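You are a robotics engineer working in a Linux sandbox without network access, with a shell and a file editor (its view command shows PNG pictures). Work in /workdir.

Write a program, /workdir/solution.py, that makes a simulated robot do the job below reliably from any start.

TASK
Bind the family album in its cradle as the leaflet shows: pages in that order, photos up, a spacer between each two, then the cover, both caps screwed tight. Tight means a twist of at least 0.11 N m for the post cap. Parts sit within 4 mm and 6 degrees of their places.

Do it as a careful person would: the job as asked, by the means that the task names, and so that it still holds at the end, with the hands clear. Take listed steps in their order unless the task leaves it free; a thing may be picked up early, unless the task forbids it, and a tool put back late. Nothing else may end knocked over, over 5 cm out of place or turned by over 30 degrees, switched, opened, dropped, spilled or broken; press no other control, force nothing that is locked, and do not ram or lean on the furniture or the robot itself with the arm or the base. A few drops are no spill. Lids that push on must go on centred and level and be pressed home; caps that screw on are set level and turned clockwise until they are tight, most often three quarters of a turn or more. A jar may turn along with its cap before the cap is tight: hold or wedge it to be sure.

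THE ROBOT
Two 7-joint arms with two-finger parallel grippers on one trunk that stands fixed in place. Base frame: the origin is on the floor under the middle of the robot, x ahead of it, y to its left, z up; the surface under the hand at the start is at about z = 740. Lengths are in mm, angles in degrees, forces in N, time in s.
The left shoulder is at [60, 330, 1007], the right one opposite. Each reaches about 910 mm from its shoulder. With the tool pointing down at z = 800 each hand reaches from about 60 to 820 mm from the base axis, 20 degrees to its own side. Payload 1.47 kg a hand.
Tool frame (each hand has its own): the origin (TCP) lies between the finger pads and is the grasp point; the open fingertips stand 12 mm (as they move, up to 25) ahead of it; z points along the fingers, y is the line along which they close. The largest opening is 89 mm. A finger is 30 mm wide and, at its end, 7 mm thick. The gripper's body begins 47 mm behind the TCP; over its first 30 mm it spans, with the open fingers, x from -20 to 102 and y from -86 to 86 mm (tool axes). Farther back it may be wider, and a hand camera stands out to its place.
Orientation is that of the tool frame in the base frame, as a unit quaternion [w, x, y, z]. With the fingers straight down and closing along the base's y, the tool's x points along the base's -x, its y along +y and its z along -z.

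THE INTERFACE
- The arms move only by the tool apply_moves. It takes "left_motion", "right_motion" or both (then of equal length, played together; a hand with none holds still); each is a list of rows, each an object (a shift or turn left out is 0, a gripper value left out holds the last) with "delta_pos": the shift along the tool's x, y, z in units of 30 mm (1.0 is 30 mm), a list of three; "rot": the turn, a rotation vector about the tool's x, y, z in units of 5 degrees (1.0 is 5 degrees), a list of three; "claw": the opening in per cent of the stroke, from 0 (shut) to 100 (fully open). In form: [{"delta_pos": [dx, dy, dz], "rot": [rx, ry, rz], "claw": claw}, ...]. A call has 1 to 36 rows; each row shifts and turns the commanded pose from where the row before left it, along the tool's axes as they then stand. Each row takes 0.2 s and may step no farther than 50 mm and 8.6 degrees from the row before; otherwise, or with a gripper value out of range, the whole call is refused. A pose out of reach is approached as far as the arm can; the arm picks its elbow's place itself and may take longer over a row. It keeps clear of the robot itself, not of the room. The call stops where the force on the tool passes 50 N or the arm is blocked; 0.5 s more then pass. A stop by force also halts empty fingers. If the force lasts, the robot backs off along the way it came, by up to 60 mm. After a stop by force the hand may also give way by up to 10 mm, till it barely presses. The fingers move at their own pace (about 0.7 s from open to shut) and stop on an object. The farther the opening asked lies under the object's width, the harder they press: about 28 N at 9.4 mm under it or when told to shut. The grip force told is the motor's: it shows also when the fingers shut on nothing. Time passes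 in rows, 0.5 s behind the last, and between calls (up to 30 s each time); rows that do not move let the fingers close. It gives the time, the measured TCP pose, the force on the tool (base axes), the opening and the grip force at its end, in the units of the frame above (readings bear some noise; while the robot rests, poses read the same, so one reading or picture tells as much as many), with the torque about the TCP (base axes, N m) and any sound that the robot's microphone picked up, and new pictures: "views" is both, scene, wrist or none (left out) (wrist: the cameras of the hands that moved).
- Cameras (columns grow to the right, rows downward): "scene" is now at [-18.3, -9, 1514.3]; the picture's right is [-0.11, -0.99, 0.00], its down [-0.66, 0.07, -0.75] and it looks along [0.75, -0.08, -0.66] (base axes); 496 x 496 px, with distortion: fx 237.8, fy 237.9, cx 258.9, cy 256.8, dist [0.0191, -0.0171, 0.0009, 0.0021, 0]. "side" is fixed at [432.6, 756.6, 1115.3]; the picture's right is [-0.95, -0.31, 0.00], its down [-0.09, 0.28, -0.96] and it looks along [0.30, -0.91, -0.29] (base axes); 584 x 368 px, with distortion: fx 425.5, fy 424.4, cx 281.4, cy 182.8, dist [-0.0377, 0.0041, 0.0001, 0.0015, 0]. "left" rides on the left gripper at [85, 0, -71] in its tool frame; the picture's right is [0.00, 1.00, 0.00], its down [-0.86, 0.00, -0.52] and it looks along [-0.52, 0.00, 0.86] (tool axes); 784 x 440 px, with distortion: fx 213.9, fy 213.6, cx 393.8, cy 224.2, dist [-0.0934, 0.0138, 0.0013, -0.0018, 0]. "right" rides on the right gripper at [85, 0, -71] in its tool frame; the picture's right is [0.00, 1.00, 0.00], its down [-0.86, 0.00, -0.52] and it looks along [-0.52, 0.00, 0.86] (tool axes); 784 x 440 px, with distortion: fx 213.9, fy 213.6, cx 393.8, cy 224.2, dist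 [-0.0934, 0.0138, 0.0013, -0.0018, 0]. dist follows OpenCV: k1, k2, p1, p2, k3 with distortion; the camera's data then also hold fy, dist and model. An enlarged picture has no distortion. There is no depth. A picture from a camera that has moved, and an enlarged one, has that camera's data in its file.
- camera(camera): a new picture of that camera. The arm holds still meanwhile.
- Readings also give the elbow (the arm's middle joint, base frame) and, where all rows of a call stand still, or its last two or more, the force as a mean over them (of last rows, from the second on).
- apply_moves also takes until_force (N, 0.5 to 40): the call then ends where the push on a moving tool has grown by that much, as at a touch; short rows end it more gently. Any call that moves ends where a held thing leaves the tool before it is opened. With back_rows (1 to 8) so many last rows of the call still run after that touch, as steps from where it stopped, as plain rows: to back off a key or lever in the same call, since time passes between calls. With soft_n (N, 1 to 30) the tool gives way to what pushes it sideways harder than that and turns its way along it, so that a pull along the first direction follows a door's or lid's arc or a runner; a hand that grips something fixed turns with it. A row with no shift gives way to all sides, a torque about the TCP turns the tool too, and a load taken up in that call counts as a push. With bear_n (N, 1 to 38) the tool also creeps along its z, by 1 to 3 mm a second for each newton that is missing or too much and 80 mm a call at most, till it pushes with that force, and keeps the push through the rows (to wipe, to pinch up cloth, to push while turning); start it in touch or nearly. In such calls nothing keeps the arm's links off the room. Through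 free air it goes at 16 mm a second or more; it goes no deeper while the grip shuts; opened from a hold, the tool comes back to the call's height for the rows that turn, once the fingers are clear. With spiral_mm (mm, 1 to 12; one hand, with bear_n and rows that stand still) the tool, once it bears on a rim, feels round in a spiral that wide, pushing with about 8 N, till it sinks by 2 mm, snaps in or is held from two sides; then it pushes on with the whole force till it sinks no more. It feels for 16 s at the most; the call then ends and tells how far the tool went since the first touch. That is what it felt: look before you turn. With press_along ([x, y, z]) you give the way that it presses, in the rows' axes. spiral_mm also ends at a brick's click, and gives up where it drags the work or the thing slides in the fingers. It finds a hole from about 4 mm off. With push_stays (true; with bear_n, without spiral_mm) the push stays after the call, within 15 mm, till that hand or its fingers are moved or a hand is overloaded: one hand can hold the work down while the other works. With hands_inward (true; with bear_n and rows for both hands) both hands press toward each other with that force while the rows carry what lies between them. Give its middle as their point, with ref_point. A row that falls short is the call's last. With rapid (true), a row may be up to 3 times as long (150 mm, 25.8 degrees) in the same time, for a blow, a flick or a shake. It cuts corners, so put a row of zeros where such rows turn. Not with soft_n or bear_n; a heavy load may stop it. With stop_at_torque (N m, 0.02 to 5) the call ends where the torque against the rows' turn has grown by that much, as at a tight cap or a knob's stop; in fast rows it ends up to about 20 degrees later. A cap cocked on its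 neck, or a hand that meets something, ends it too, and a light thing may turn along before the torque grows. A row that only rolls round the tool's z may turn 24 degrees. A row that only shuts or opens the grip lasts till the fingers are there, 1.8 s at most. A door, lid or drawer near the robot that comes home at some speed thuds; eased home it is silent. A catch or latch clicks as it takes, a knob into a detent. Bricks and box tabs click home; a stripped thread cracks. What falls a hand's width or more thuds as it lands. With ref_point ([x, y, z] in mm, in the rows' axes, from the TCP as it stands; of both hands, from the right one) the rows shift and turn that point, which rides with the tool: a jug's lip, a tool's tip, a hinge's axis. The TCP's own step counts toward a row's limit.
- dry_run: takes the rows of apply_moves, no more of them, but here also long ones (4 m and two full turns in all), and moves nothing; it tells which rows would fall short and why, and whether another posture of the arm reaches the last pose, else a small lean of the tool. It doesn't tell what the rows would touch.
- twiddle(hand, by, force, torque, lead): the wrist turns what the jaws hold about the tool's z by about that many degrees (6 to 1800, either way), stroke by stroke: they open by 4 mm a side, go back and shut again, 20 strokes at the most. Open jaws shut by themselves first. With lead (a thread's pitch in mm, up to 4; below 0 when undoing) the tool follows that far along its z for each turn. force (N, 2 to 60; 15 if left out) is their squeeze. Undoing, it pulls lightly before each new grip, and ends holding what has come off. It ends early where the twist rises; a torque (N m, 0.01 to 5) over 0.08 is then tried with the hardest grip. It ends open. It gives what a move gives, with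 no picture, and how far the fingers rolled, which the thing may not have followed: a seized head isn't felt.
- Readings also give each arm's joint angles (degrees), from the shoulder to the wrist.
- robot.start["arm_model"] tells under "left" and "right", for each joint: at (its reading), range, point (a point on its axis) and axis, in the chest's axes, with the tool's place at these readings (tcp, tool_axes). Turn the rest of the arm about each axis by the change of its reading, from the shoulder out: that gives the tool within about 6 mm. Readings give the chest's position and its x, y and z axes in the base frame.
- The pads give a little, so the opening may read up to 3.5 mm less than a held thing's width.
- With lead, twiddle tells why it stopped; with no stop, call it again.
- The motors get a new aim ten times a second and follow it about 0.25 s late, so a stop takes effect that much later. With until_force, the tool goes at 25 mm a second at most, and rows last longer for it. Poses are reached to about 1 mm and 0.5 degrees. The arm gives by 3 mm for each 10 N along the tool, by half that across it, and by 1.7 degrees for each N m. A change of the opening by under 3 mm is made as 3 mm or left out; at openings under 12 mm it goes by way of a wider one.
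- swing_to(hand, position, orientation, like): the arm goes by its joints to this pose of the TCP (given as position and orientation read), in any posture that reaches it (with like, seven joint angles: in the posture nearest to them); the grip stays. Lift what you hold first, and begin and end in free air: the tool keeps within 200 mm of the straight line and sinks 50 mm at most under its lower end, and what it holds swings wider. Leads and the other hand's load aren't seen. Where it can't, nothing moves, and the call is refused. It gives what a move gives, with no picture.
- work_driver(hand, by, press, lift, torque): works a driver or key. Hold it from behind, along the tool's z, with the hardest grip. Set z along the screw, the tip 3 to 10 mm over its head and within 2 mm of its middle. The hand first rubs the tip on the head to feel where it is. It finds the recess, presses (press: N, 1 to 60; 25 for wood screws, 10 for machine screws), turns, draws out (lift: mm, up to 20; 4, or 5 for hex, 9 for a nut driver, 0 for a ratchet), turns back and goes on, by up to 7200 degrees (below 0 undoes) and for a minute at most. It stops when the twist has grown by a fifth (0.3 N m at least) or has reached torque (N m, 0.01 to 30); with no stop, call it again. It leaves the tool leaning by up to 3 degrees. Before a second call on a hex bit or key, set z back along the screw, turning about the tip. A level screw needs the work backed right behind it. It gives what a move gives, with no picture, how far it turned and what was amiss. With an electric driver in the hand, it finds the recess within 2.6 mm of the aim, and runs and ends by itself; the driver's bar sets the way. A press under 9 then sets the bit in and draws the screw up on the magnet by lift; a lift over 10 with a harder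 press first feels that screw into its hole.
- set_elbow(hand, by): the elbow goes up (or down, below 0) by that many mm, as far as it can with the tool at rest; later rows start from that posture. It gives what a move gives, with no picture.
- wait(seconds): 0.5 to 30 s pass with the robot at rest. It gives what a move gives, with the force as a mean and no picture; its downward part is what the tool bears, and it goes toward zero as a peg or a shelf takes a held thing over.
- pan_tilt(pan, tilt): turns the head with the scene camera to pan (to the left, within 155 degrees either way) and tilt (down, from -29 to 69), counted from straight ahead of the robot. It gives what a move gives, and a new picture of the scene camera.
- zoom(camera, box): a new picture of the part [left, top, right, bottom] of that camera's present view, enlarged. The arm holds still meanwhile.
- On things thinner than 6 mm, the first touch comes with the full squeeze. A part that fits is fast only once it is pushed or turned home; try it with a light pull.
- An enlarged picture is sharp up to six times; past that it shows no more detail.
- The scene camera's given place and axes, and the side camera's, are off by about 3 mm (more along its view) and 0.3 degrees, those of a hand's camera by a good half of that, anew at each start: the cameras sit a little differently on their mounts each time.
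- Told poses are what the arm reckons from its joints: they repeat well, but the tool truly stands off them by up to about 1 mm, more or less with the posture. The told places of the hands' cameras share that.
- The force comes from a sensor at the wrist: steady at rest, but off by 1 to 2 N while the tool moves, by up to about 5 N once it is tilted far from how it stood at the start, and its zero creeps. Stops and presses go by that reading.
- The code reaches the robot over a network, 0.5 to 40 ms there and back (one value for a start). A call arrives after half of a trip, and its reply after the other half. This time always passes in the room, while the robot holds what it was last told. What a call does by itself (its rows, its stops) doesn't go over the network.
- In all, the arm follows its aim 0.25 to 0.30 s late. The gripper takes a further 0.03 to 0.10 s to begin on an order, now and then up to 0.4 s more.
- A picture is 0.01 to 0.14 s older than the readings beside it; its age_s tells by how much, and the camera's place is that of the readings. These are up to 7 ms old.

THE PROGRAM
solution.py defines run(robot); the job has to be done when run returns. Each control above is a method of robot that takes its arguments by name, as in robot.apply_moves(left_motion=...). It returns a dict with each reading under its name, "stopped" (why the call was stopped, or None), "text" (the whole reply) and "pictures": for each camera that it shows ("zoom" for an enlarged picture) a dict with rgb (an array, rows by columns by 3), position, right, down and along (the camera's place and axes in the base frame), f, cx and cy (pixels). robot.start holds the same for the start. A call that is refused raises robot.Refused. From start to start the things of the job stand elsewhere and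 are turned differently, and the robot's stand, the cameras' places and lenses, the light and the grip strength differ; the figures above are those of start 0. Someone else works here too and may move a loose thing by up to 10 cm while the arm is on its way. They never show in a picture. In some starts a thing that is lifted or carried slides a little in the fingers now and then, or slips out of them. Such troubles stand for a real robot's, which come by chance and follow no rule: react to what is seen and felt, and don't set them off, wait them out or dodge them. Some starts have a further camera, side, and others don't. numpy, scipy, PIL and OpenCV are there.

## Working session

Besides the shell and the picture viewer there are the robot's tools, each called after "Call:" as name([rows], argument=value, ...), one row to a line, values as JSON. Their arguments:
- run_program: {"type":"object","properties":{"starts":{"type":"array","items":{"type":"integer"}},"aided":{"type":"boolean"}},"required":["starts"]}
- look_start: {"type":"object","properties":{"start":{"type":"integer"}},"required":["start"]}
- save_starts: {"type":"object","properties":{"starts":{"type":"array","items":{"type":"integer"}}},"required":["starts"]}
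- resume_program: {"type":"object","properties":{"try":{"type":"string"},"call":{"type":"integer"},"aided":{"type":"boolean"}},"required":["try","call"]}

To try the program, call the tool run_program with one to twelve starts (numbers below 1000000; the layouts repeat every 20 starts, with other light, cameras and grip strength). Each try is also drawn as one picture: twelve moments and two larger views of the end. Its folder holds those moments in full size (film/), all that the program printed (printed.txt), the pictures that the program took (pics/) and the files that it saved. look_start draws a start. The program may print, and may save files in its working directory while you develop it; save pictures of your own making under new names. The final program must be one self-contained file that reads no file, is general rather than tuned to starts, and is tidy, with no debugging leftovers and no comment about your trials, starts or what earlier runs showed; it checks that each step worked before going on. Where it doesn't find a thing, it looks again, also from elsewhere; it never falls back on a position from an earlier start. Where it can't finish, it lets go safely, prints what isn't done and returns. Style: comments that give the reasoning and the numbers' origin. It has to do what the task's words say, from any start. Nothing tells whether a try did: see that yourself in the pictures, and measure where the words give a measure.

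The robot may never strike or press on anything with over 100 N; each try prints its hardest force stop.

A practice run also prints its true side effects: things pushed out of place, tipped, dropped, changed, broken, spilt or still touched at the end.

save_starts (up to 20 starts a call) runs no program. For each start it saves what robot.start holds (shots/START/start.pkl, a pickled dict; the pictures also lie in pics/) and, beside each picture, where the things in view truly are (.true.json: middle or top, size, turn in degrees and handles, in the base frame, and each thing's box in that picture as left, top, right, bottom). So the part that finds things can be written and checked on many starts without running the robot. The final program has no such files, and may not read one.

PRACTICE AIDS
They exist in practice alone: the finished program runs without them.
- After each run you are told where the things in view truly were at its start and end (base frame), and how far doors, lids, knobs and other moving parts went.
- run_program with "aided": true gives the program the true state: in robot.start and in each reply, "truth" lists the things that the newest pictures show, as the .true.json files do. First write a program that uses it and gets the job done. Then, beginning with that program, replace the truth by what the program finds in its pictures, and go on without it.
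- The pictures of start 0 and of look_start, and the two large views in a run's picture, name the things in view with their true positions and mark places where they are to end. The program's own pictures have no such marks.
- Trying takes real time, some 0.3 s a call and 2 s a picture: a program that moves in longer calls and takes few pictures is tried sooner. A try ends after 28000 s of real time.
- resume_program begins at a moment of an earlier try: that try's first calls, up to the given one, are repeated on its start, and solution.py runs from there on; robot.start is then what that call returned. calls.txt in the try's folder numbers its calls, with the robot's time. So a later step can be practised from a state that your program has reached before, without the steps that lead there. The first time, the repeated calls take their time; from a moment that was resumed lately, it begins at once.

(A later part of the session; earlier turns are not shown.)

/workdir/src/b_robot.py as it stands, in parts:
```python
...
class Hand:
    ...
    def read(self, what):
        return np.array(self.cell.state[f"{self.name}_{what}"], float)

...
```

```bash
cd /workdir && cat src/c_see.py src/d_things.py; cat src/dev.py src/res.py src/drop.py src/x12.py src/case.py src/x13.py sl.sh lg.sh
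```

```text
# ---------------------------------------------------------------- outlines in pictures

class Outline:
    """Points on the rim of a flat face (z = 0), their outward directions, and the
    thickness of what lies under the face.  `shade` weighs brightness against colour:
    it is low for things whose glints and lit walls would draw false rims."""

    def __init__(self, *parts, thickness=0.0, shade=1.0):
        self.rim, self.out = (np.vstack(column) for column in zip(*parts))
        self.thickness, self.shade = thickness, shade

    def silhouette(self, view, pose):
        """Where a wall faces the camera, its foot stands out instead of the rim."""
        eye = pose.inverse() @ view.pose.p
        facing = ((eye - self.rim) * self.out).sum(1) > 0
        return self.rim - self.thickness * np.outer(facing == (eye[2] > 0), Z)


def edge(start, end, count):
    """A straight rim with the inside on its left."""
    start, end = np.array([*start, 0.0]), np.array([*end, 0.0])
    share = (np.arange(count)[:, None] + 0.5) / count
    return start + share * (end - start), np.tile(np.cross(unit(end - start), Z), (count, 1))


def box(x, y, counts):
    corners = [(-x, -y), (x, -y), (x, y), (-x, y), (-x, -y)]
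    return [edge(corners[i], corners[i + 1], counts[i % 2]) for i in range(4)]


def ring(x, y, radius, count):
    """A round rim; a radius below zero makes it a hole's."""
    out = np.array([level(a) for a in np.arange(count) * 360 / count])
    return np.array([x, y, 0]) + radius * out, out


def spread(most, step):
    count = np.ceil(most / step)
    return np.arange(-count, count + 1) * step


def scan(view, outline, pose, reach, step, turns=(0,), tint=None, plane=np.eye(3), count=1, apart=20):
    """Try an outline at all shifts and turns within a plane.  Gives the best (score, pose)
    pairs; the score, 0 to 1, is the contrast across the rim where the inside has the tint."""
    scale = view.scale(pose.p)
    image = cv2.GaussianBlur(view.tones, (0, 0), max(0.6, 0.3 * step * scale))
    likeness = np.ones(image.shape[:2]) if tint is None else tint(image)
    image = np.dstack([image, likeness]).astype(np.float32)
    lens = np.array([[view.f[0], 0, view.centre[0]], [0, view.f[1], view.centre[1]], [0, 0, 1]])
    half = np.ceil(np.ones(2) * reach / step).astype(int)
    first = -step * plane[:, :2] @ half
    weights = np.array([[outline.shade ** 2, 1.0, 1, 0]])

    def seen(point):
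        """The picture at this point of the outline, for every shift."""
        grid = np.column_stack([step * plane[:, :2], point + first - view.pose.p])
        return cv2.warpPerspective(image, lens @ view.pose.R.T @ grid, tuple(2 * half + 1),
                                   flags=cv2.INTER_LINEAR | cv2.WARP_INVERSE_MAP,
                                   borderMode=cv2.BORDER_REPLICATE)

    scores = np.zeros((len(turns), *(2 * half[::-1] + 1)), np.float32)
    for score, angle in zip(scores, turns):
        turned = pose.turned(plane[:, 2], angle)
        rim, out = turned @ outline.silhouette(view, turned), outline.out @ turned.R.T
        across = unit(np.cross(rim - view.pose.p, np.cross(turned.R[:, 2], out)))
        across *= np.sign((across * out).sum(1, keepdims=True)) * max(step, 1.5 / scale)
        for inner, outer in zip(rim - across, rim + across):
            inside = seen(inner)
            contrast = cv2.transform((inside - seen(outer)) ** 2, weights)
            score += inside[..., 3] * contrast / (contrast + 0.04) / len(rim)
    best, found = scores.max(0), []
    rows, columns = np.indices(best.shape)
    for _ in range(count):
        row, column = np.unravel_index(np.argmax(best), best.shape)
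        turned = pose.turned(plane[:, 2], turns[np.argmax(scores[:, row, column])])
        found.append((float(best[row, column]),
                      turned.shifted(first + step * plane[:, :2] @ [column, row])))
        best[np.hypot(rows - row, columns - column) * step < apart] = 0
    return found


def refine(view, outline, pose, slack, band, tint=None):
    """Pull an outline onto the edges that lie within `band` mm of it.  `slack` tells how
    far it may go along and about its own axes (mm, degrees; 0 fixes).  Gives the pose
    and the share of the rim that has an edge."""
    image = cv2.GaussianBlur(view.tones, (0, 0), 0.8)
    scale = view.scale(pose.p)
    slack, amount = np.array(slack, float), np.zeros(6)

    def placed(amount):
        x = amount * slack
        return pose @ Pose(x[:3], Rotation.from_rotvec(x[3:], degrees=True).as_matrix())

    for window in np.geomspace(max(band * scale, 2), 1.5, 8):
        now = placed(amount)
        rim = outline.silhouette(view, now)
        pixels = view.project(now @ rim)
        along, out = (view.project(now @ (rim + 0.1 * way)) - pixels
                      for way in (np.cross(Z, outline.out), outline.out))
        normal = unit(along[:, ::-1] * [1, -1])
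        normal *= np.sign((normal * out).sum(1, keepdims=True))
        offsets = np.arange(-2 * window - 3, 2 * window + 3, 0.25)
        line = (pixels[:, None] + offsets[:, None] * normal[:, None]).astype(np.float32)
        profile = cv2.remap(image, line, None, cv2.INTER_CUBIC, borderMode=cv2.BORDER_REPLICATE)
        slope = np.linalg.norm((profile[:, 12:-8] - profile[:, 8:-12]) * [outline.shade, 1, 1], axis=2)
        offsets = offsets[10:-10]
        peak = (slope >= np.roll(slope, 1, 1)) & (slope >= np.roll(slope, -1, 1))
        peak[:, [0, -1]] = False
        # Faint edges count little; so do far ones, and those with another colour inside.
        merit = peak * slope / (slope + 0.03) * np.exp(-0.5 * (offsets / window) ** 2)
        likeness = 1 if tint is None else 0.2 + 0.8 * tint(profile[:, :-20])
        best = np.argmax(merit * likeness, axis=1)
        miss, weight = offsets[best], (merit * likeness).max(1) ** 2
        moves = np.column_stack([
            ((view.project(placed(amount + 1e-3 * e) @ rim) - pixels) * normal).sum(1) / 1e-3
            for e in np.eye(6)])
        amount += np.linalg.solve(moves.T @ (weight[:, None] * moves) + np.eye(6),
                                  moves.T @ (weight * miss) - amount)
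    return placed(amount), float((merit.max(1) > 0.3).mean())


# ---------------------------------------------------------------- the things

# Heights: the table's is given; the others are measured up from it on the parts.
TABLE = 740.0
BACK_TOP = TABLE + 48
POST_TIP = TABLE + 75
SHOULDER = POST_TIP - 7      # the 5 mm thread ends on the 6 mm shaft
RACK_TOP = TABLE + 190
FENCE_TOP = TABLE + 50
RAIL_TOP = TABLE + 15
TRAY_FLOOR = TABLE + 5
PAGE, COVER, SPACER, CAP_HEIGHT = 2.0, 3.0, 3.0, 11.0   # thicknesses
SPACER_WIDTH, CAP_WIDTH = 22.0, 20.0
RAILS = np.array([-5.0, 50])                            # across the tray, from its middle
PAIR = np.array([[-40.0, 0, 0], [40, 0, 0]])            # posts, and holes, about their middle

# A sheet's frame: origin in the middle of the photo side, x from the holes to the free
# end, z out of the photos.  Its holes' frame has x along them, like the posts' frame.
SHEET_CORNERS = np.array([[-90.0, -65, 0], [90, -65, 0], [90, 65, 0], [-90, 65, 0]])
SHEET_HOLES = Pose([-78, 0, 0], axes(Y, Z))


def sheet_end(depth, count):
    """The free end of a sheet, with so much of both sides."""
    return Outline(edge((90 - depth, -65), (90, -65), count), edge((90, -65), (90, 65), 12),
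                   edge((90, 65), (90 - depth, 65), count), thickness=PAGE, shade=0.6)


def holes(count):
    return [ring(x, 0, -4, count) for x in PAIR[:, 0]]


SHEET = Outline(*box(90, 65, (14, 10)), thickness=PAGE)
HOLES = Outline(*holes(16), thickness=PAGE)
BOUND_END = Outline(*holes(16), edge((65, -30), (65, 12), 6), edge((65, 12), (-65, 12), 12),
                    edge((-65, 12), (-65, -30), 6), thickness=PAGE)
STRIP = Outline(*box(65, 11, (8, 3)), thickness=SPACER)
HOLED_STRIP = Outline(*box(65, 11, (16, 8)), *holes(16), thickness=SPACER)
CAP = Outline(ring(0, 0, CAP_WIDTH / 2, 32), thickness=CAP_HEIGHT - 1)
CAP_FACE = Outline(ring(0, 0, CAP_WIDTH / 2 - 0.9, 32))   # inside the chamfer
BORE = Outline(ring(0, 0, -2.6, 16))
CAP_SIDE = Outline(*box(CAP_HEIGHT / 2, CAP_WIDTH / 2, (5, 10)))   # lying with its axis along x
TRAY = Outline(*box(100, 100, (8, 8)), thickness=15)
LEAFLET = Outline(*box(210, 148.5, (8, 6)))   # an A3 board
FENCE = Outline(edge((74.4, -100), (74.4, 21.4), 8), edge((74.4, 21.4), (-74.4, 21.4), 12),
                edge((-74.4, 21.4), (-74.4, -100), 8))   # the cradle's, about the posts' right place
ENDPAPER = Outline(*box(60.5, 75.6, (8, 10)))   # on the album's back; its middle is 88.4 from the posts


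def tinted(colour, brightness, ratios):
    """How like a colour each pixel is, given how far brightness and ratios may stray."""
    spread = np.array([brightness, ratios, ratios])
    return lambda image: 1 / (1 + (((image - colour) / spread) ** 2).sum(-1) ** 2)


WHITE = tinted((5.45, 0.05, 0.14), 0.8, 0.22)
GREY = tinted((4.7, 0.12, 0.1), 0.9, 0.21)
WOOD = tinted((5.3, 0.17, 0.33), 0.6, 0.22)
BRASS = tinted((4.9, 0.3, 0.95), 2.0, 0.42)


def pale_wood(image):
    """Strong light washes the wood out to white."""
    return np.maximum(WOOD(image), WHITE(image))


def colour_at(view, points):
    pixels = view.project(points).astype(np.float32)[None]
    return np.median(cv2.remap(view.tones, pixels, None, cv2.INTER_LINEAR)[0], axis=0)


def sheet_colour(view, pose):
    """The colour of the margin at the free end, which no photo covers."""
    return colour_at(view, pose @ [[86, y, 0] for y in range(-56, 57, 8)])


def colour_gaps(wanted, seen):
    """Squared differences of all pairs of colours; brightness counts half."""
    return (((np.array(wanted)[:, None] - np.array(seen)) * [0.5, 1, 1]) ** 2).sum(-1)


def brass_only(view, point, size):
    """The view with small brass things white and all else black.  Brass is yellower
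    than any page, or else glints; both count from the surroundings' median colour."""
    around = tones(cv2.medianBlur(view.rgb, min(2 * int(size * view.scale(point) / 2) + 1, 201)))
    lead = view.tones - around
    yellow = lead[..., 2] / np.maximum(0.9 - around[..., 2], 0.3)
    glint = lead[..., 0] / np.clip(5.5 - around[..., 0], 0.25, 0.7)
    share = np.clip((np.maximum(yellow, 0) + np.maximum(glint, 0) - 0.2) / 0.6, 0, 1)
    bare = copy.copy(view)
    bare.tones = share[..., None] * np.float32([0.5, 0, 0])
    return bare


def post_outline(view, spine, posts, lowest):
    """The posts' silhouette, drawn in the plane of their tips: each slice of a post is
    a disc there, shifted toward the camera's foot."""
    eye = spine.inverse() @ view.pose.p
    slices = [(0, 1.7), (0.9, 2.65)] + [(d, 2.65 if d < 7 else 3) for d in np.arange(2, lowest, 0.5)]
    parts = []
    for post in posts:
        toward = unit((eye - post) * [1, 1, 0])
        discs = [((eye + (post - depth * Z - eye) * eye[2] / (eye[2] + depth)) * [1, 1, 0],
                  radius * eye[2] / (eye[2] + depth)) for depth, radius in slices]
        centres, radii = (np.array(column) for column in zip(*discs))
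        out = np.array([turn(Z, a) @ -toward for a in np.linspace(-80, 80, 11)])
        outermost = np.argmax(out @ centres.T + radii, axis=1)
        parts.append((centres[outermost] + radii[outermost, None] * out, out))
        for side in (np.cross(Z, toward), np.cross(toward, Z)):
            down = np.linspace(2, len(slices) - 1, 4).astype(int)
            parts.append((centres[down] + radii[down, None] * side, np.tile(side, (4, 1))))
    return Outline(*parts)


def standing(x, y, lean=3):
    """A sheet in the rack, holes down, facing the robot and leaning back."""
    return Pose([x, y, RACK_TOP - 90], turn(Y, lean) @ axes(Z, -X))


def read_leaflet(view, pose):
    """The colours of the pages in the order of the steps, then the cover's.

    The steps fill a grid of panels, 101.5 by 86 mm; 2, 4, 6 and 8 each show a page.
    Its bare margin beside the holes runs from (-70, 85) to (-79, 64) in panel 2."""
    margin = np.linspace([-70, 85, 0], [-79, 64, 0], 9)
    margin = np.vstack([margin + dx * X for dx in (-2, 0, 2)])
    pages = [margin + [203 * column, -86 * row, 0] for row in (0, 1) for column in (0, 1)]
    cover = np.linspace([125, -85, 0], [175, -85, 0], 9)   # in the last panel, from above
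    return [colour_at(view, pose @ points) for points in pages + [cover]]


def find_posts(view, guess, reach, stack_top, posts=PAIR):
    """The posts' frame (at their tips, x from the near to the far one), or None.
    A single post tells neither the turn nor the depth."""
    view, visible = brass_only(view, guess.p, 18), min(POST_TIP - stack_top, 12)
    both = len(posts) - 1
    for reach, step, turns in ((reach, 1.2, both * reach / 3), (2, 0.5, both * 1.5)):
        score, guess = scan(view, post_outline(view, guess, posts, visible), guess, reach, step,
                            spread(turns, step), lambda image: 2 * image[..., 0])[0]
    pose, share = refine(view, post_outline(view, guess, posts, visible), guess,
                         (2, 2, 2 * both, 0, 0, 2 * both), 0.8)
    DBG(score, share, pose)
    return pose if score > 0.28 and share > 0.6 else None


def locate(view, outline, guess, reach, turns, step, slack, tint=None, plane=np.eye(3), least=0.5):
    """The pose of a thing within `reach` mm and `turns` degrees of a guess, or None."""
    size = np.linalg.norm(outline.rim, axis=1).max()
    score, pose = scan(view, outline, guess, reach, step, spread(turns, np.degrees(step / size)),
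                       tint, plane)[0]
    pose, share = refine(view, outline, pose, slack, 1.5 * step, tint)
    DBG(_sys._getframe(1).f_code.co_name, score, share, pose, 'moved', guess.inverse() @ pose)
    return pose if score > least and share > 0.6 else None


def hued(colour):
    """How like a colour each pixel is in any slant of the light: the hue stays within
    some 10 degrees, while saturation and brightness stray far."""
    plane = np.array([[0, 0], [0.71, 0.41], [0, 0.82]])   # tones to an even plane of colours
    chroma = colour @ plane
    plane = plane @ np.column_stack([chroma, chroma[::-1] * [1, -1]]) / (chroma @ chroma)

    def likeness(image):
        along, across = np.moveaxis(image @ plane, -1, 0)
        offs = (across / (0.15 * np.abs(along) + 0.02 / np.linalg.norm(chroma)),
                (along - 0.95) / 0.6, (image[..., 0] - colour[0]) / 0.7)
        return np.float32(1 / (1 + sum(off ** 2 for off in offs) ** 2))
    return likeness


def rim_fit(view, likeness, places, turns, gap):
    """For many poses of a sheet: how far its margin has the colour, and what lies `gap`
    pixels outside of it has not."""
    def all_round(corners, gap):
        quad = np.float32(view.project(places[:, None] + corners @ turns.transpose(0, 2, 1)))
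        side = np.roll(quad, -1, 1) - quad
        way = np.sign(side[:, 0, 0] * side[:, 1, 1] - side[:, 0, 1] * side[:, 1, 0])
        quad += unit(side[..., ::-1] * [1, -1]) * gap * way[:, None, None]
        rim = quad[:, :, None] + np.linspace([0.06], [0.94], 8, dtype="f") * side[:, :, None]
        return cv2.remap(likeness, rim.reshape(len(rim), -1, 2), None, cv2.INTER_LINEAR)

    inside = np.minimum(all_round(SHEET_CORNERS, -gap), all_round(SHEET_CORNERS - 7 * np.sign(SHEET_CORNERS), 0))
    return (inside - all_round(SHEET_CORNERS, gap)).mean(1)


def hunt(views, tint, middle, reach):
    """A sheet in any pose within reach of a point, as (score, pose).  Of many random poses
    the fittest are varied again and again, in ever sharper pictures."""
    chance = np.random.default_rng(0)
    places = middle + chance.uniform(-1, 1, (30000, 3)) * reach
    turns = Rotation.random(len(places), chance)
    layers = [tint(cv2.GaussianBlur(view.tones, (0, 0), 0.7)) for view in views]
    for blur, count in zip(np.geomspace(16, 1, 36), np.geomspace(3000, 150, 36).astype(int)):
        R = turns.as_matrix()
        sunk = TABLE - blur - places[:, 2] + np.abs(R[:, 2, :2]) @ [90, 65]
        fit = -0.01 * np.maximum(sunk, 0)
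        for view, layer in zip(views, layers):
            gap = max(blur * view.scale(middle), 1.2)
            fit += rim_fit(view, cv2.GaussianBlur(layer, (0, 0), gap / 2), places, R, gap) / len(views)
        fittest = np.argsort(-fit)[:count]
        best = float(fit[fittest[0]]), Pose(places[fittest[0]], R[fittest[0]])
        parents = np.repeat(fittest, 10)
        change = chance.normal(size=(len(parents), 6)) * chance.uniform(0, 1.5 * blur, (len(parents), 1))
        places = places[parents] + change[:, :3]
        turns = turns[parents] * Rotation.from_rotvec(change[:, 3:] / 70)
    return best


def right_way_round(views, tint, pose):
    """A sheet's rim fits four ways.  Its back is plain, and one end has holes; an end that
    is hidden in the rack is taken to have them."""
    def facing(pose):
        return [view for view in views if unit(view.pose.p - pose.p) @ pose.R[:, 2] > 0.25]

    def plain(pose):
        grid = pose @ [[[x, y, 0] for x in range(-60, 61, 12)] for y in range(-40, 41, 10)]
        patches = [cv2.remap(view.tones, np.float32(view.project(grid)), None, cv2.INTER_LINEAR)
                   for view in facing(pose)]
        return max([np.mean((tint(patch[:, 1:]) > 0.2) & (np.abs(np.diff(patch, axis=1)).max(2) < 0.08))
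                    for patch in patches], default=0.65)

    def holed(pose):
        ends = [(view, side @ SHEET_HOLES) for side in (pose, pose.turned(pose.R[:, 0], 180)) for view in facing(side)]
        return max([scan(view, HOLES, end, 5, 1, plane=end.R)[0][0] for view, end in ends] + [0]) + pose.R[2, 0] / 6

    DBG(plain(pose), plain(pose.turned(pose.R[:, 0], 180)), holed(pose), holed(pose.turned(pose.R[:, 2], 180)))
    pose = min(pose, pose.turned(pose.R[:, 0], 180), key=plain)
    return max(pose, pose.turned(pose.R[:, 2], 180), key=holed)

# ---- development hooks
import pickle as _pk, sys as _sys
np.set_printoptions(precision=2,suppress=True,linewidth=170)
_N=[0]; _look=Cell.look; _call=Cell.call
def _look2(self,camera,points,margin):
    v=_look(self,camera,points,margin); _N[0]+=1
    tag='%03d_%s'%(_N[0],globals().get('TAG') or _sys._getframe(1).f_code.co_name); globals()['TAG']=None
    cv2.imwrite(tag+'.jpg',v.rgb[:,:,::-1],[1,95])
    _pk.dump(dict(pic=self.state['pictures']['zoom'],points=np.array(points),pose=(v.pose.p,v.pose.R),camera=camera,state={k:x for k,x in self.state.items() if k not in('pictures','arm_model','text')}),open(tag+'.pkl','wb'))
    v.tag=tag
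    return v
Cell.look=_look2
_LOG=open('log.txt','w'); _C=[0]
def _call2(self,control,**a):
    _C[0]+=1
    r=_call(self,control,**a)
    h=a.get('hand') or ('left' if 'left_motion' in a else 'right' if 'right_motion' in a else None)
    if h:
        s=self.state; f=_sys._getframe(1); names=[]
        while f and len(names)<3:
            if f.f_code.co_name not in('move','grip'): names.append('%s:%d'%(f.f_code.co_name,f.f_lineno))
            f=f.f_back
        _LOG.write('%d t%.0f %s %s p%s q%s F%s T%s w%.1f g%.0f %s %s %s\n'%(_C[0],s['time'],h[0],names[0]+'<'+names[1],s[h+'_position'],[round(x) for x in s[h+'_joint angles']],s[h+'_ft_force'],s[h+'_ft_torque'],s[h+'_width'],s[h+'_grasp_force'],('like%s'%[round(x) for x in a['like']]) if 'like' in a else '',r['stopped'] or '',{k:v for k,v in r.items() if 'sound' in k or 'hear' in k} or '')); _LOG.flush()
    return r
Cell.call=_call2
def tag(t): globals()['TAG']=t
def DBG(*a):
    f=_sys._getframe(1)
    _LOG.write('   #%d %s: %s\n'%(_N[0],f.f_code.co_name,' '.join('%.2f'%x if isinstance(x,(float,np.floating)) else ('p%s r%s'%(x.p,Rotation.from_matrix(x.R).as_rotvec(degrees=True).round(1)) if isinstance(x,Pose) else str(x)) for x in a))); _LOG.flush()

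_ARM={'left': {'at': [35.34, -10.09, 4.09, 109.71, 0.73, 80.35, -140.74], 'range': [[-175.0, 175.0], [-116.0, 118.0], [-175.0, 175.0], [-3.0, 181.0], [-175.0, 175.0], [-95.0, 178.0], [-175.0, 175.0]], 'point': [[60.0, 330.0, 0.0], [60.0, 330.0, 0.0], [18.1, 359.7, 288.5], [58.0, 326.8, 297.6], [328.9, 104.2, 316.7], [328.9, 104.2, 316.7], [387.8, 56.1, 219.7]], 'axis': [[0.0, 0.0, -1.0], [0.5784, 0.8157, 0.0], [0.1429, -0.1013, -0.9845], [0.6343, 0.773, 0.0125], [-0.7635, 0.6237, 0.1675], [0.6327, 0.7744, -0.0001], [0.0, 0.0002, 1.0]], 'slides': [False, False, False, False, False, False, False], 'tcp': [387.8, 56.1, 69.9], 'tool_axes': [[-1.0, -0.0003, 0.0], [-0.0003, 1.0, -0.0002], [0.0, -0.0002, -1.0]]}, 'right': {'at': [-68.7, -30.0, 44.82, 126.85, 21.3, 76.41, 146.72], 'range': [[-175.0, 175.0], [-116.0, 118.0], [-175.0, 175.0], [-3.0, 181.0], [-175.0, 175.0], [-95.0, 178.0], [-175.0, 175.0]], 'point': [[60.0, -330.0, 0.0], [60.0, -330.0, 0.0], [6.8, -193.5, 253.7], [53.0, -210.1, 272.4], [361.1, -378.3, 261.9], [361.1, -378.3, 261.9], [424.6, -419.8, 164.8]], 'axis': [[0.0, 0.0, 1.0], [0.9317, 0.3633, 0.0], [-0.1817, 0.4659, 0.866], [0.4391, 0.8264, -0.3525], [0.813, -0.5325, -0.2355], [0.548, 0.8365, 0.0007], [-0.0001, 0.0009, -1.0]], 'slides': [False, False, False, False, False, False, False], 'tcp': [424.6, -419.7, 15.0], 'tool_axes': [[-1.0, -0.001, 0.0001], [-0.001, 1.0, 0.0009], [-0.0001, 0.0009, -1.0]]}}
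def resumed(robot):
    st=dict(robot.start); st['arm_model']=_ARM
    st['pictures']={c:robot.camera(camera=c)['pictures'][c] for c in ('scene','left','right')}
    class R:
        start=st
        def __getattr__(self,k): return getattr(robot,k)
    return Job(R())
def tr(job,*names):
    return [(t['name'],t.get('centre'),t.get('yaw'),t.get('size')) for t in job.cell.state.get('truth',[]) if any(n in t['name'] for n in names)]

# practice harness: let sheets go in mid-carry
DROPS={}; _call3=Cell.call; _JOB=[None]
def _dropcall(self,control,**a):
    job=_JOB[0]
    f=_sys._getframe(2)
    if job and control=='apply_moves' and 'right_motion' in a and f.f_code.co_name=='carry':
        k=5-len(job.sheets); stage=1 if len(f.f_locals['poses'])==11 else 0 if f.f_locals['pace'].get('speed')==100 else -5
        if k in DROPS and int(DROPS[k])==stage:
            share=DROPS.pop(k)%1; rows=a['right_motion']; j=int(share*len(rows))
            rows=[dict(r) for r in rows[:j+3]]
            rows[j]['claw']=9; rows+=[{}]*(j+3-len(rows))
            r=_call3(self,control,right_motion=rows)
            r=_call3(self,control,right_motion=[{'claw':0}])
            r=dict(r); r['stopped']='DROPPED %d at %.2f'%(k,stage+share)
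            return r
    return _call3(self,control,**a)
Cell.call=_dropcall
_init=Job.__init__
def _init2(self,robot):
    _init(self,robot); _JOB[0]=self
    self.rng=np.random.default_rng(int(abs(sum(robot.start['pictures']['scene']['position']))*1000)%100000)
    plan_drops(self)
Job.__init__=_init2
def plan_drops(job): pass
import glob as _g, re as _re
def restore(robot,f):
    job=resumed(robot); s=_pk.load(open(f,'rb'))
    job.sheets=[Sheet(n,c,COVER if 'cover' in n else PAGE) for n,c,p in s['known']]
    for sh,(n,c,p) in zip(job.sheets,s['known']): sh.pose=p and Pose(*p)
    job.spine=Pose(*s['spine']); job.rack=s['rack'][0]; job.sheets[0].lost_at=s['last']
    cal=[[float(x) for x in _re.search(r'\[([^\]]*)\]',l).group(1).split()] for l in open(f.rsplit('/',1)[0]+'/log.txt') if 'calibrate: [' in l]
    job.left.mount_error=np.array(cal[0][3:]); job.right.mount_error=np.array(cal[-1][3:])
    return job
def fetch(job):
    sheet=job.sheets[0]
    if not job.sheet_offered: job.draw_sheet(sheet)
    job.pass_sheet(sheet)
def run(robot):
    job=restore(robot,'/workdir/runs/056_start%d/stray%d.pk'%CASE); job.again=1
    try: fetch(job)
    except Trouble as w: print('TROUBLE',w); DBG('TROUBLE',w)
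CASE=(328,0)
def run(robot):
    job=restore(robot,'/workdir/runs/056_start328/stray0.pk'); hand=job.right
    def T(msg):
        job.cell.call('camera',camera='scene'); t=[t for t in job.cell.state['truth'] if t['name']=='album page' and t['centre'][2]<790]
        job.cell.call('camera',camera='right'); t=t or [t for t in job.cell.state['truth'] if t['name']=='album page' and t['centre'][2]<790]
        print(msg,t and (t[0]['centre'],t[0]['yaw']),hand.pose.p); return (np.array(t[0]['centre'],float),t[0]['yaw']) if t else None
    job.park(hand); c,yaw=T('start')
    def press(point,facing,width,shift,turn_by,n=4,about=None):
        tool=pinch(point,facing,0)
        hand.move(tool.shifted(25*Z),width=width); hand.move(tool.shifted(-20*Z),until_force=2.5); s=hand.aim
        hand.move(s,s,s,bear_n=n); s=hand.aim
        hand.move(*[s.turned(Z,k*turn_by,about).shifted(k*np.array(shift,float)) for k in np.linspace(0,1,7)[1:]],speed=40,spin=30,bear_n=n)
        print('   F',hand.read('ft_force'),hand.read('ft_torque')); hand.move(hand.aim.shifted(30*Z))
    hand.swing(pinch(c+300*Z,-90,0))
    press(c+[0,0,3],-90,0,[45,-170,0],0); c,yaw=T('drag')
    for tb,n in ((-60,4),(-60,7),(60,4),(60,2.5),(30,4),(-10,4)):
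        if c[2]<735: break
        P=Pose(c,turn(Z,yaw))
        pt=max([P@[sx*81,sy*56,0] for sx in (-1,1) for sy in (-1,1)],key=lambda p:-abs(heading(p-c)+tb+np.sign(tb)*10))
        print('corner at',round(heading(pt-c)))
        press(pt,-90-tb/2,0,[0,0,0],tb,n,c); c,yaw=T('turn %d %dN'%(tb,n))
    job.park(hand)
    for ex in (274,324,374):
      for y in (-590,-490,-390,-100,0,100):
        res=''
        for pitch in (35,45):
          for roll in (1,-1):
            for yw in (-30,0,30):
                R=turn(Z,yw)@turn(Y,pitch)@axes(roll*Y,X); goal=Pose([ex-50,y,735],R).backed(TIP)
                rel=hand.aim.inverse()@goal
                try: t=job.cell.robot.dry_run(right_motion=[{'delta_pos':(rel.p/30).tolist(),'rot':(hand.aim.twist_to(goal)/5).tolist()}])['text']
                except Exception as e: t=str(e)
                if (ex,y,pitch,roll,yw) in((274,0,35,1,0),(274,-390,35,1,0),(374,0,35,1,0)): print(t[:400])
                res+='.' if 'short' not in t else 'o' if 'another posture' in t and 'no ' not in t else 'X'
            res+=' '
        print(ex,y,res)
grep -v -e swing_once -e views_round -e rise $1/log.txt | sed 's/ q\[[^]]*\]//; s/<[a-z_]*:[0-9]*//; s/(right hand): //; s/stopped in row.*as was asked.*/TOUCH/; s/; the commanded.*//; s/ T\[[^]]*\]//' | cut -c1-${2:-150}
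# lg.sh run from-pattern : compact log
awk -v p="$2" '$0~p{f=1} f' $1/log.txt | grep -v -e ' rise' -e ' swing' | sed 's/ q\[[^]]*\]//; s/<add_sheet:[0-9]*//; s/<run:[0-9]*//; s/(left hand): //; s/; the commanded.*//' | cut -c1-${3:-170}
```

```bash
cd /workdir && ls runs | tail -8; ls runs/063*; sh sl.sh runs/063_start328 160 | head -120
```

```text
057_start411
058_start403
058_start409
059_start328
060_start328
061_start328
062_start328
063_start328
001_views_round.jpg
001_views_round.pkl
002_views_round.jpg
002_views_round.pkl
003_views_round.jpg
003_views_round.pkl
004_views_round.jpg
004_views_round.pkl
005_views_round.jpg
005_views_round.pkl
006_views_round.jpg
006_views_round.pkl
007_views_round.jpg
007_views_round.pkl
008_views_round.jpg
008_views_round.pkl
009_views_round.jpg
009_views_round.pkl
010_views_round.jpg
010_views_round.pkl
011_views_round.jpg
011_views_round.pkl
012_views_round.jpg
012_views_round.pkl
013_views_round.jpg
013_views_round.pkl
014_views_round.jpg
014_views_round.pkl
015_views_round.jpg
015_views_round.pkl
016_views_round.jpg
016_views_round.pkl
017_views_round.jpg
017_views_round.pkl
018_views_round.jpg
018_views_round.pkl
019_views_round.jpg
019_views_round.pkl
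020_views_round.jpg
020_views_round.pkl
021_views_round.jpg
021_views_round.pkl
022_views_round.jpg
022_views_round.pkl
023_pass_sheet.jpg
023_pass_sheet.pkl
calls.txt
film
film.png
log.txt
pics
printed.txt
solution.py
   #5 see_stray: 5 0.60 p[ 453.64 -368.01  743.52] r[156.  -89.4   2. ] tilt 1.28
   #10 see_stray: 5 0.57 p[ 454.47 -368.86  745.39] r[-155.5   88.7    0. ] tilt 1.00
   #10 right_way_round: 0.65 0.26 0.90 0.67
   #10 see_stray: p[ 454.47 -368.86  745.39] r[  1.    0.  -59.4] [ 0.51 -0.86 -0.01] [-0.01 -0.02  1.  ]
36 t154 r feel_edge:1354 p[381.0, -148.5, 804.2] F[0.4, 0.3, -0.8] w0.0 g23   
37 t157 r feel_edge:1355 p[380.7, -149.2, 756.2] F[0.1, 0.0, -0.3] w0.0 g22   
38 t159 r feel_edge:1359 p[417.5, -149.0, 755.9] F[-0.4, -0.1, -0.5] w0.0 g23  TOUCH
   #10 feel_edge: 424.50 236.72
39 t160 r feel_edge:1363 p[380.1, -148.5, 804.1] F[0.2, 0.0, -0.4] w0.0 g22   
41 t166 r slide:1372 p[454.8, -368.4, 800.2] F[0.2, 0.1, 0.0] w0.0 g22   
42 t168 r slide:1373 p[454.8, -368.4, 768.9] F[0.2, -0.2, 0.4] w0.0 g21  TOUCH
43 t174 r slide:1377 p[449.3, -588.9, 769.2] F[0.5, 1.7, 3.8] w0.0 g22   
   #10 slide: p[ 449.3 -588.9  769.2] r[-127.2  127.    -0.2] [0.5 1.7 3.8]
44 t175 r slide:1379 p[448.8, -590.2, 796.3] F[0.0, 0.1, -0.4] w0.0 g23   
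   #14 see_stray: 4 0.58 p[ 450.36 -588.19  746.11] r[-155.2   88.9   -1.1] tilt 1.35
   #14 right_way_round: 0.65 0.38 0.82 0.80
   #14 see_stray: p[ 450.36 -588.19  746.11] r[  1.2  -0.7 -59.6] [ 0.51 -0.86  0.  ] [-0.02 -0.01  1.  ]
61 t205 r slide:1372 p[457.3, -489.8, 801.4] F[0.1, -0.3, 0.0] w0.0 g22   
62 t207 r slide:1373 p[457.3, -489.8, 766.4] F[-0.1, -0.4, 0.0] w0.0 g22  TOUCH
63 t213 r slide:1377 p[551.2, -593.6, 766.4] F[0.0, 2.1, 4.8] w0.0 g22   
   #14 slide: p[ 551.2 -593.6  766.4] r[-68.7 165.9   0.7] [0.  2.1 4.8]
64 t214 r slide:1379 p[549.4, -595.3, 793.3] F[0.2, 0.0, -0.6] w0.0 g22   
   #18 see_stray: 4 0.55 p[ 451.02 -598.81  743.87] r[-61.9 167.1  -5.3] tilt 3.80
   #18 right_way_round: 0.65 0.27 0.64 0.44
   #18 see_stray: p[ 451.02 -598.81  743.87] r[   2.2   -4.4 -139.3] [-0.76 -0.65 -0.01] [-0.05  0.05  1.  ]
81 t245 r slide:1372 p[475.6, -503.1, 794.7] F[0.3, 0.5, -0.3] w0.0 g21   
82 t247 r slide:1373 p[475.8, -503.4, 766.5] F[-0.1, -0.2, 0.4] w0.0 g22  TOUCH
83 t251 r slide:1377 p[540.5, -554.0, 766.2] F[-1.4, 1.3, 5.7] w0.0 g22   
   #18 slide: p[ 540.5 -554.   766.2] r[  97.4 -151.1   -0.2] [-1.4  1.3  5.7]
84 t252 r slide:1379 p[539.4, -554.7, 793.9] F[0.2, 0.0, -0.5] w0.0 g21   
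   #22 see_stray: 4 0.56 p[ 450.77 -600.66  744.76] r[179.2  -7.5   2.8] tilt 1.86
   #22 right_way_round: 0.65 0.29 0.42 0.51
   #22 see_stray: p[ 450.77 -600.66  744.76] r[ -2.7   0.9 175.2] [-1.    0.08 -0.03] [-0.03  0.01  1.  ]
101 t283 r scoop:1416 p[338.8, -566.3, 756.8] F[-1.8, 1.9, 0.4] w42.4 g0   
102 t285 r scoop:1417 p[374.3, -568.6, 757.3] F[-2.0, 2.4, -0.1] w42.4 g0   
103 t289 r scoop:1419 p[397.1, -570.8, 847.9] F[-1.9, 2.4, -0.1] w42.4 g0   
104 t290 r draw_sheet:1118 p[396.3, -570.7, 849.0] F[-2.0, 2.2, -0.3] w8.8 g0   
105 t291 r draw_sheet:1119 p[396.3, -570.9, 849.4] F[-1.3, 2.4, 0.1] w2.1 g24   
106 t292 r carry:268 p[395.8, -570.7, 908.6] F[-1.9, 2.5, -0.5] w2.1 g24   
107 t296 r carry:268 p[512.7, -583.4, 1147.5] F[0.3, 0.5, -0.1] w2.1 g24   
108 t297 r raise_elbow:262 p[513.1, -583.1, 1147.4] F[0.2, 0.2, -0.7] w2.1 g24   
109 t303 r carry:268 p[494.8, -39.9, 1127.0] F[0.0, -0.2, -0.6] w2.1 g24   
110 t304 r raise_elbow:262 p[494.9, -40.0, 1127.2] F[0.0, -0.1, -0.6] w2.1 g24   
   #23 locate: pass_sheet 0.72 0.90 p[ 523.86  -39.3  1026.51] r[-69.4 -69.2 -69.2] moved p[-8.69  3.96  0.7 ] r[0.  0.  0.2]
114 t311 l pass_sheet:1148 p[396.2, -40.5, 1051.1] F[-1.2, -3.0, -0.7] w30.4 g0   
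115 t312 l pass_sheet:1149 p[469.5, -40.2, 1066.8] F[-1.3, -3.1, -0.6] w30.4 g0   
116 t314 l pass_sheet:1150 p[470.1, -39.4, 1066.8] F[-0.9, -0.9, -0.6] w2.1 g24   
117 t315 r pass_sheet:1155 p[495.7, -39.8, 1126.7] F[0.2, 0.0, -0.5] w29.9 g0   
118 t316 r pass_sheet:1156 p[454.4, -209.7, 1137.3] F[0.3, 0.3, -0.5] w29.9 g0   
```

```bash
cd /workdir && grep -h -o 'stopped in row[^;]*\|stopped:[^;]*' runs/*/printed.txt | sed 's/[0-9]\+/N/g' | sort | uniq -c | sort -rn | head; grep -H -i 'left the\|slipped\|leaves' runs/*/log.txt | grep -v DROPPED | grep -v TROUBLE | sed 's/ q\[[^]]*\]//; s/ F\[.*w/ w/' | cut -c1-170 | head -80
```

```text
     22 stopped in row N (right hand): the held thing left the tool
      6 stopped in row N (left hand): the torque grew by the amount  [-N.N, N.N] []
      6 stopped in row N (left hand): the held thing left the tool
      2 stopped in row N (right hand): the force on the tool passed its limit at N N (the readings are from after the stop)
      2 stopped in row N (left hand): the torque grew by the amount asked
      2 stopped in row N (left hand): the force on the tool changed by as much as was asked
      1 stopped in row N (left hand): it sank and bears again, or is held from two sides
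runs/019_start0/log.txt:87 t127 l add_spacer:972<run:1060 p[709.6, 46.2, 848.0] w the measured one 
runs/020_start0/log.txt:260 t370 l swing:202<park:679 p[597.7, 177.3, 1050.6] w the measured one {'heard': 'thud'}
runs/025_start1/log.txt:261 t364 r draw_sheet:797<add_sheet:884 p[610.5, -351.3, 968.4] w the measured one 
runs/025_start8/log.txt:103 t151 r draw_sheet:796<add_sheet:884 p[676.6, -274.5, 968.4] w the measured one 
runs/029_start7/log.txt:218 t319 r carry:249<draw_sheet:964 p[649.4, -210.7, 975.7] w the measured one 
runs/032_start13/log.txt:40 t66 r carry:249<draw_sheet:979 p[630.1, -226.1, 975.0] w the measured one 
runs/032_start13/log.txt:228 t344 r carry:249<draw_sheet:979 p[672.2, -225.5, 977.1] w the measured one 
runs/032_start13/log.txt:406 t576 l rise:267<pick:1159 p[669.0, 317.6, 806.9] w the measured one 
runs/032_start13/log.txt:428 t605 l rise:267<pick:1159 p[667.9, 315.4, 875.2] w the measured one 
runs/032_start18/log.txt:216 t308 r carry:249<draw_sheet:979 p[551.4, -251.5, 976.6] w the measured one 
runs/032_start18/log.txt:314 t449 l rise:267<pick:1159 p[479.8, 293.5, 875.6] w the measured one 
runs/035_start1/log.txt:61 t91 l pick:1170<tumble:1322 p[500.2, 277.5, 779.8] w the measured one 
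runs/035_start1/log.txt:83 t122 l pick:1170<tumble:1322 p[495.5, 266.1, 780.3] w the measured one 
runs/036_start101/log.txt:42 t66 r carry:249<draw_sheet:996 p[493.8, -341.3, 980.2] w the measured one 
runs/036_start19/log.txt:44 t72 r carry:249<draw_sheet:998 p[446.5, -208.1, 1147.3] w the measured one {'heard': 'thud'}
runs/037_start203/log.txt:160 t228 r carry:249<draw_sheet:996 p[447.1, -180.1, 977.4] w the measured one 
runs/037_start210/log.txt:254 t364 r carry:249<draw_sheet:996 p[610.7, -231.4, 975.4] w the measured one 
runs/037_start210/log.txt:325 t463 l carry:249<set_cap:1382 p[541.8, 201.8, 868.5] w the measured one 
runs/045_start214/log.txt:310 t453 l rise:281<pick:1211 p[531.9, 304.3, 800.8] w the measured one 
runs/045_start216/log.txt:44 t68 r carry:263<draw_sheet:1022 p[465.2, -292.9, 1146.2] w the measured one {'heard': 'thud'}
runs/045_start219/log.txt:218 t322 r carry:263<draw_sheet:1022 p[452.6, -186.4, 1146.7] w the measured one {'heard': 'thud'}
runs/046_start223/log.txt:228 t322 r carry:268<draw_sheet:1025 p[531.2, -196.0, 977.1] w the measured one 
runs/046_start226/log.txt:164 t246 r carry:268<draw_sheet:1025 p[592.9, -320.8, 976.9] w the measured one 
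runs/047_start305/log.txt:45 t73 r _dropcall:1554<carry:268 p[469.1, -126.9, 1141.9] w the measured one {'heard': 'thud'}
runs/047_start306/log.txt:102 t157 r _dropcall:1554<carry:268 p[710.9, -332.2, 975.2] w the measured one 
runs/055_start1042/log.txt:260 t357 r carry:268<draw_sheet:1029 p[545.9, -314.7, 977.0] w the measured one 
runs/055_start1063/log.txt:102 t146 r carry:268<draw_sheet:1029 p[574.1, -202.3, 975.3] w the measured one 
runs/055_start1063/log.txt:274 t387 r carry:268<draw_sheet:1029 p[607.3, -208.0, 974.6] w the measured one 
runs/055_start1141/log.txt:105 t146 r carry:268<draw_sheet:1030 p[580.4, -350.9, 1071.5] w the measured one 
runs/055_start903/log.txt:260 t360 r carry:268<draw_sheet:1029 p[608.6, -208.0, 977.9] w the measured one 
```

```bash
cd /workdir && python - <<'E'
import glob,re,numpy as np
T=[]
for f in sorted(glob.glob('runs/0[3-5]*/log.txt')):
    L=open(f).read().split('\n')
    for i,l in enumerate(L):
        m=re.search(r'lay_sheet: \[([^\]]*)\]',l)
        if m:
            v=[float(x) for x in m.group(1).split()]
            T.append((v[0],f,L[i+1][:90]))
a=np.array([t[0] for t in T]); print(len(a)); print(np.histogram(a,np.arange(-0.2,0.7,0.05)))
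for t in T:
    if t[0]>0.2: print(t)
E
cat runs/057_start403/printed.txt | head -20
```

```text
321
(array([  0,   0,   0,  38, 136,  65,  49,  19,  12,   1,   1,   0,   0,
         0,   0,   0,   0]), array([-2.00000000e-01, -1.50000000e-01, -1.00000000e-01, -5.00000000e-02,
       -5.55111512e-17,  5.00000000e-02,  1.00000000e-01,  1.50000000e-01,
        2.00000000e-01,  2.50000000e-01,  3.00000000e-01,  3.50000000e-01,
        4.00000000e-01,  4.50000000e-01,  5.00000000e-01,  5.50000000e-01,
        6.00000000e-01,  6.50000000e-01]))
(0.22, 'runs/032_start19/log.txt', '121 t183 l lay_sheet:1059<add_sheet:938 p[557.2, -76.2, 815.6] q[50, 44, 3, 117, -138, 79,')
(0.24, 'runs/032_start9/log.txt', '284 t408 l lay_sheet:1059<add_sheet:938 p[457.1, -31.1, 826.9] q[55, 35, 7, 137, -130, 89,')
(0.23, 'runs/037_start204/log.txt', '269 t413 l lay_sheet:1076<add_sheet:953 p[605.8, 20.7, 826.6] q[43, 39, -4, 125, -150, 77,')
(0.21, 'runs/046_start206/log.txt', '184 t283 l lay_sheet:1109<add_sheet:982 p[656.8, -76.5, 817.5] q[62, 55, -21, 98, -135, 59')
(0.23, 'runs/046_start224/log.txt', '194 t282 l lay_sheet:1109<add_sheet:982 p[608.5, 20.8, 819.9] q[38, 40, 1, 124, -151, 79, ')
(0.28, 'runs/046_start224/log.txt', '   #65 attempt: TROUBLE the cover it does not go over the posts')
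(0.22, 'runs/046_start227/log.txt', '284 t433 l lay_sheet:1109<add_sheet:982 p[603.2, 73.3, 827.0] q[32, 36, 2, 132, -158, 82, ')
(0.32, 'runs/047_start310/log.txt', '186 t270 r _dropcall:1554<clear:785 p[535.2, 111.4, 919.9] q[25, 21, 19, 111, -18, 18, 13]')
(0.21, 'runs/055_start1008/log.txt', '282 t418 l lay_sheet:1113<add_sheet:985 p[606.7, -31.9, 826.8] q[64, 45, -21, 117, -144, 6')
(0.24, 'runs/055_start1099/log.txt', '286 t409 l lay_sheet:1113<add_sheet:985 p[556.7, -78.4, 826.3] q[74, 46, -22, 116, -129, 6')
(0.24, 'runs/055_start903/log.txt', '124 t173 l lay_sheet:1113<add_sheet:985 p[508.1, 73.5, 814.7] q[38, 33, 7, 146, -148, 93, ')
(0.23, 'runs/058_start403/log.txt', '184 t270 l lay_sheet:1113<add_sheet:985 p[507.6, 72.5, 819.5] q[68, 35, -20, 144, -138, 82')
page 3: it does not go over the posts
page 3: the left hand did not get to [ 465.  -43. 1075.]: stopped (left hand): the held thing left the tool; the commanded pose is now the measured one
the left hand did not get to [ 534.  404. 1120.]: 6 mm and 0 degrees short
page 3: it is not where it was seen
page 3: it is not where it was seen
page 3: it is not where it was seen
page 3: it is not where it was seen
spacer 3: it cannot be found
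spacer 3: it cannot be found
spacer 3: it cannot be found
spacer 3: it cannot be found
spacer 3: it cannot be found
spacer 3: it cannot be found
spacer 3: it cannot be found
spacer 3: it cannot be found
Not done: spacer 3; page 4; the cover; squaring the album in its cradle; the far cap; the near cap; the last check of the album's place
```

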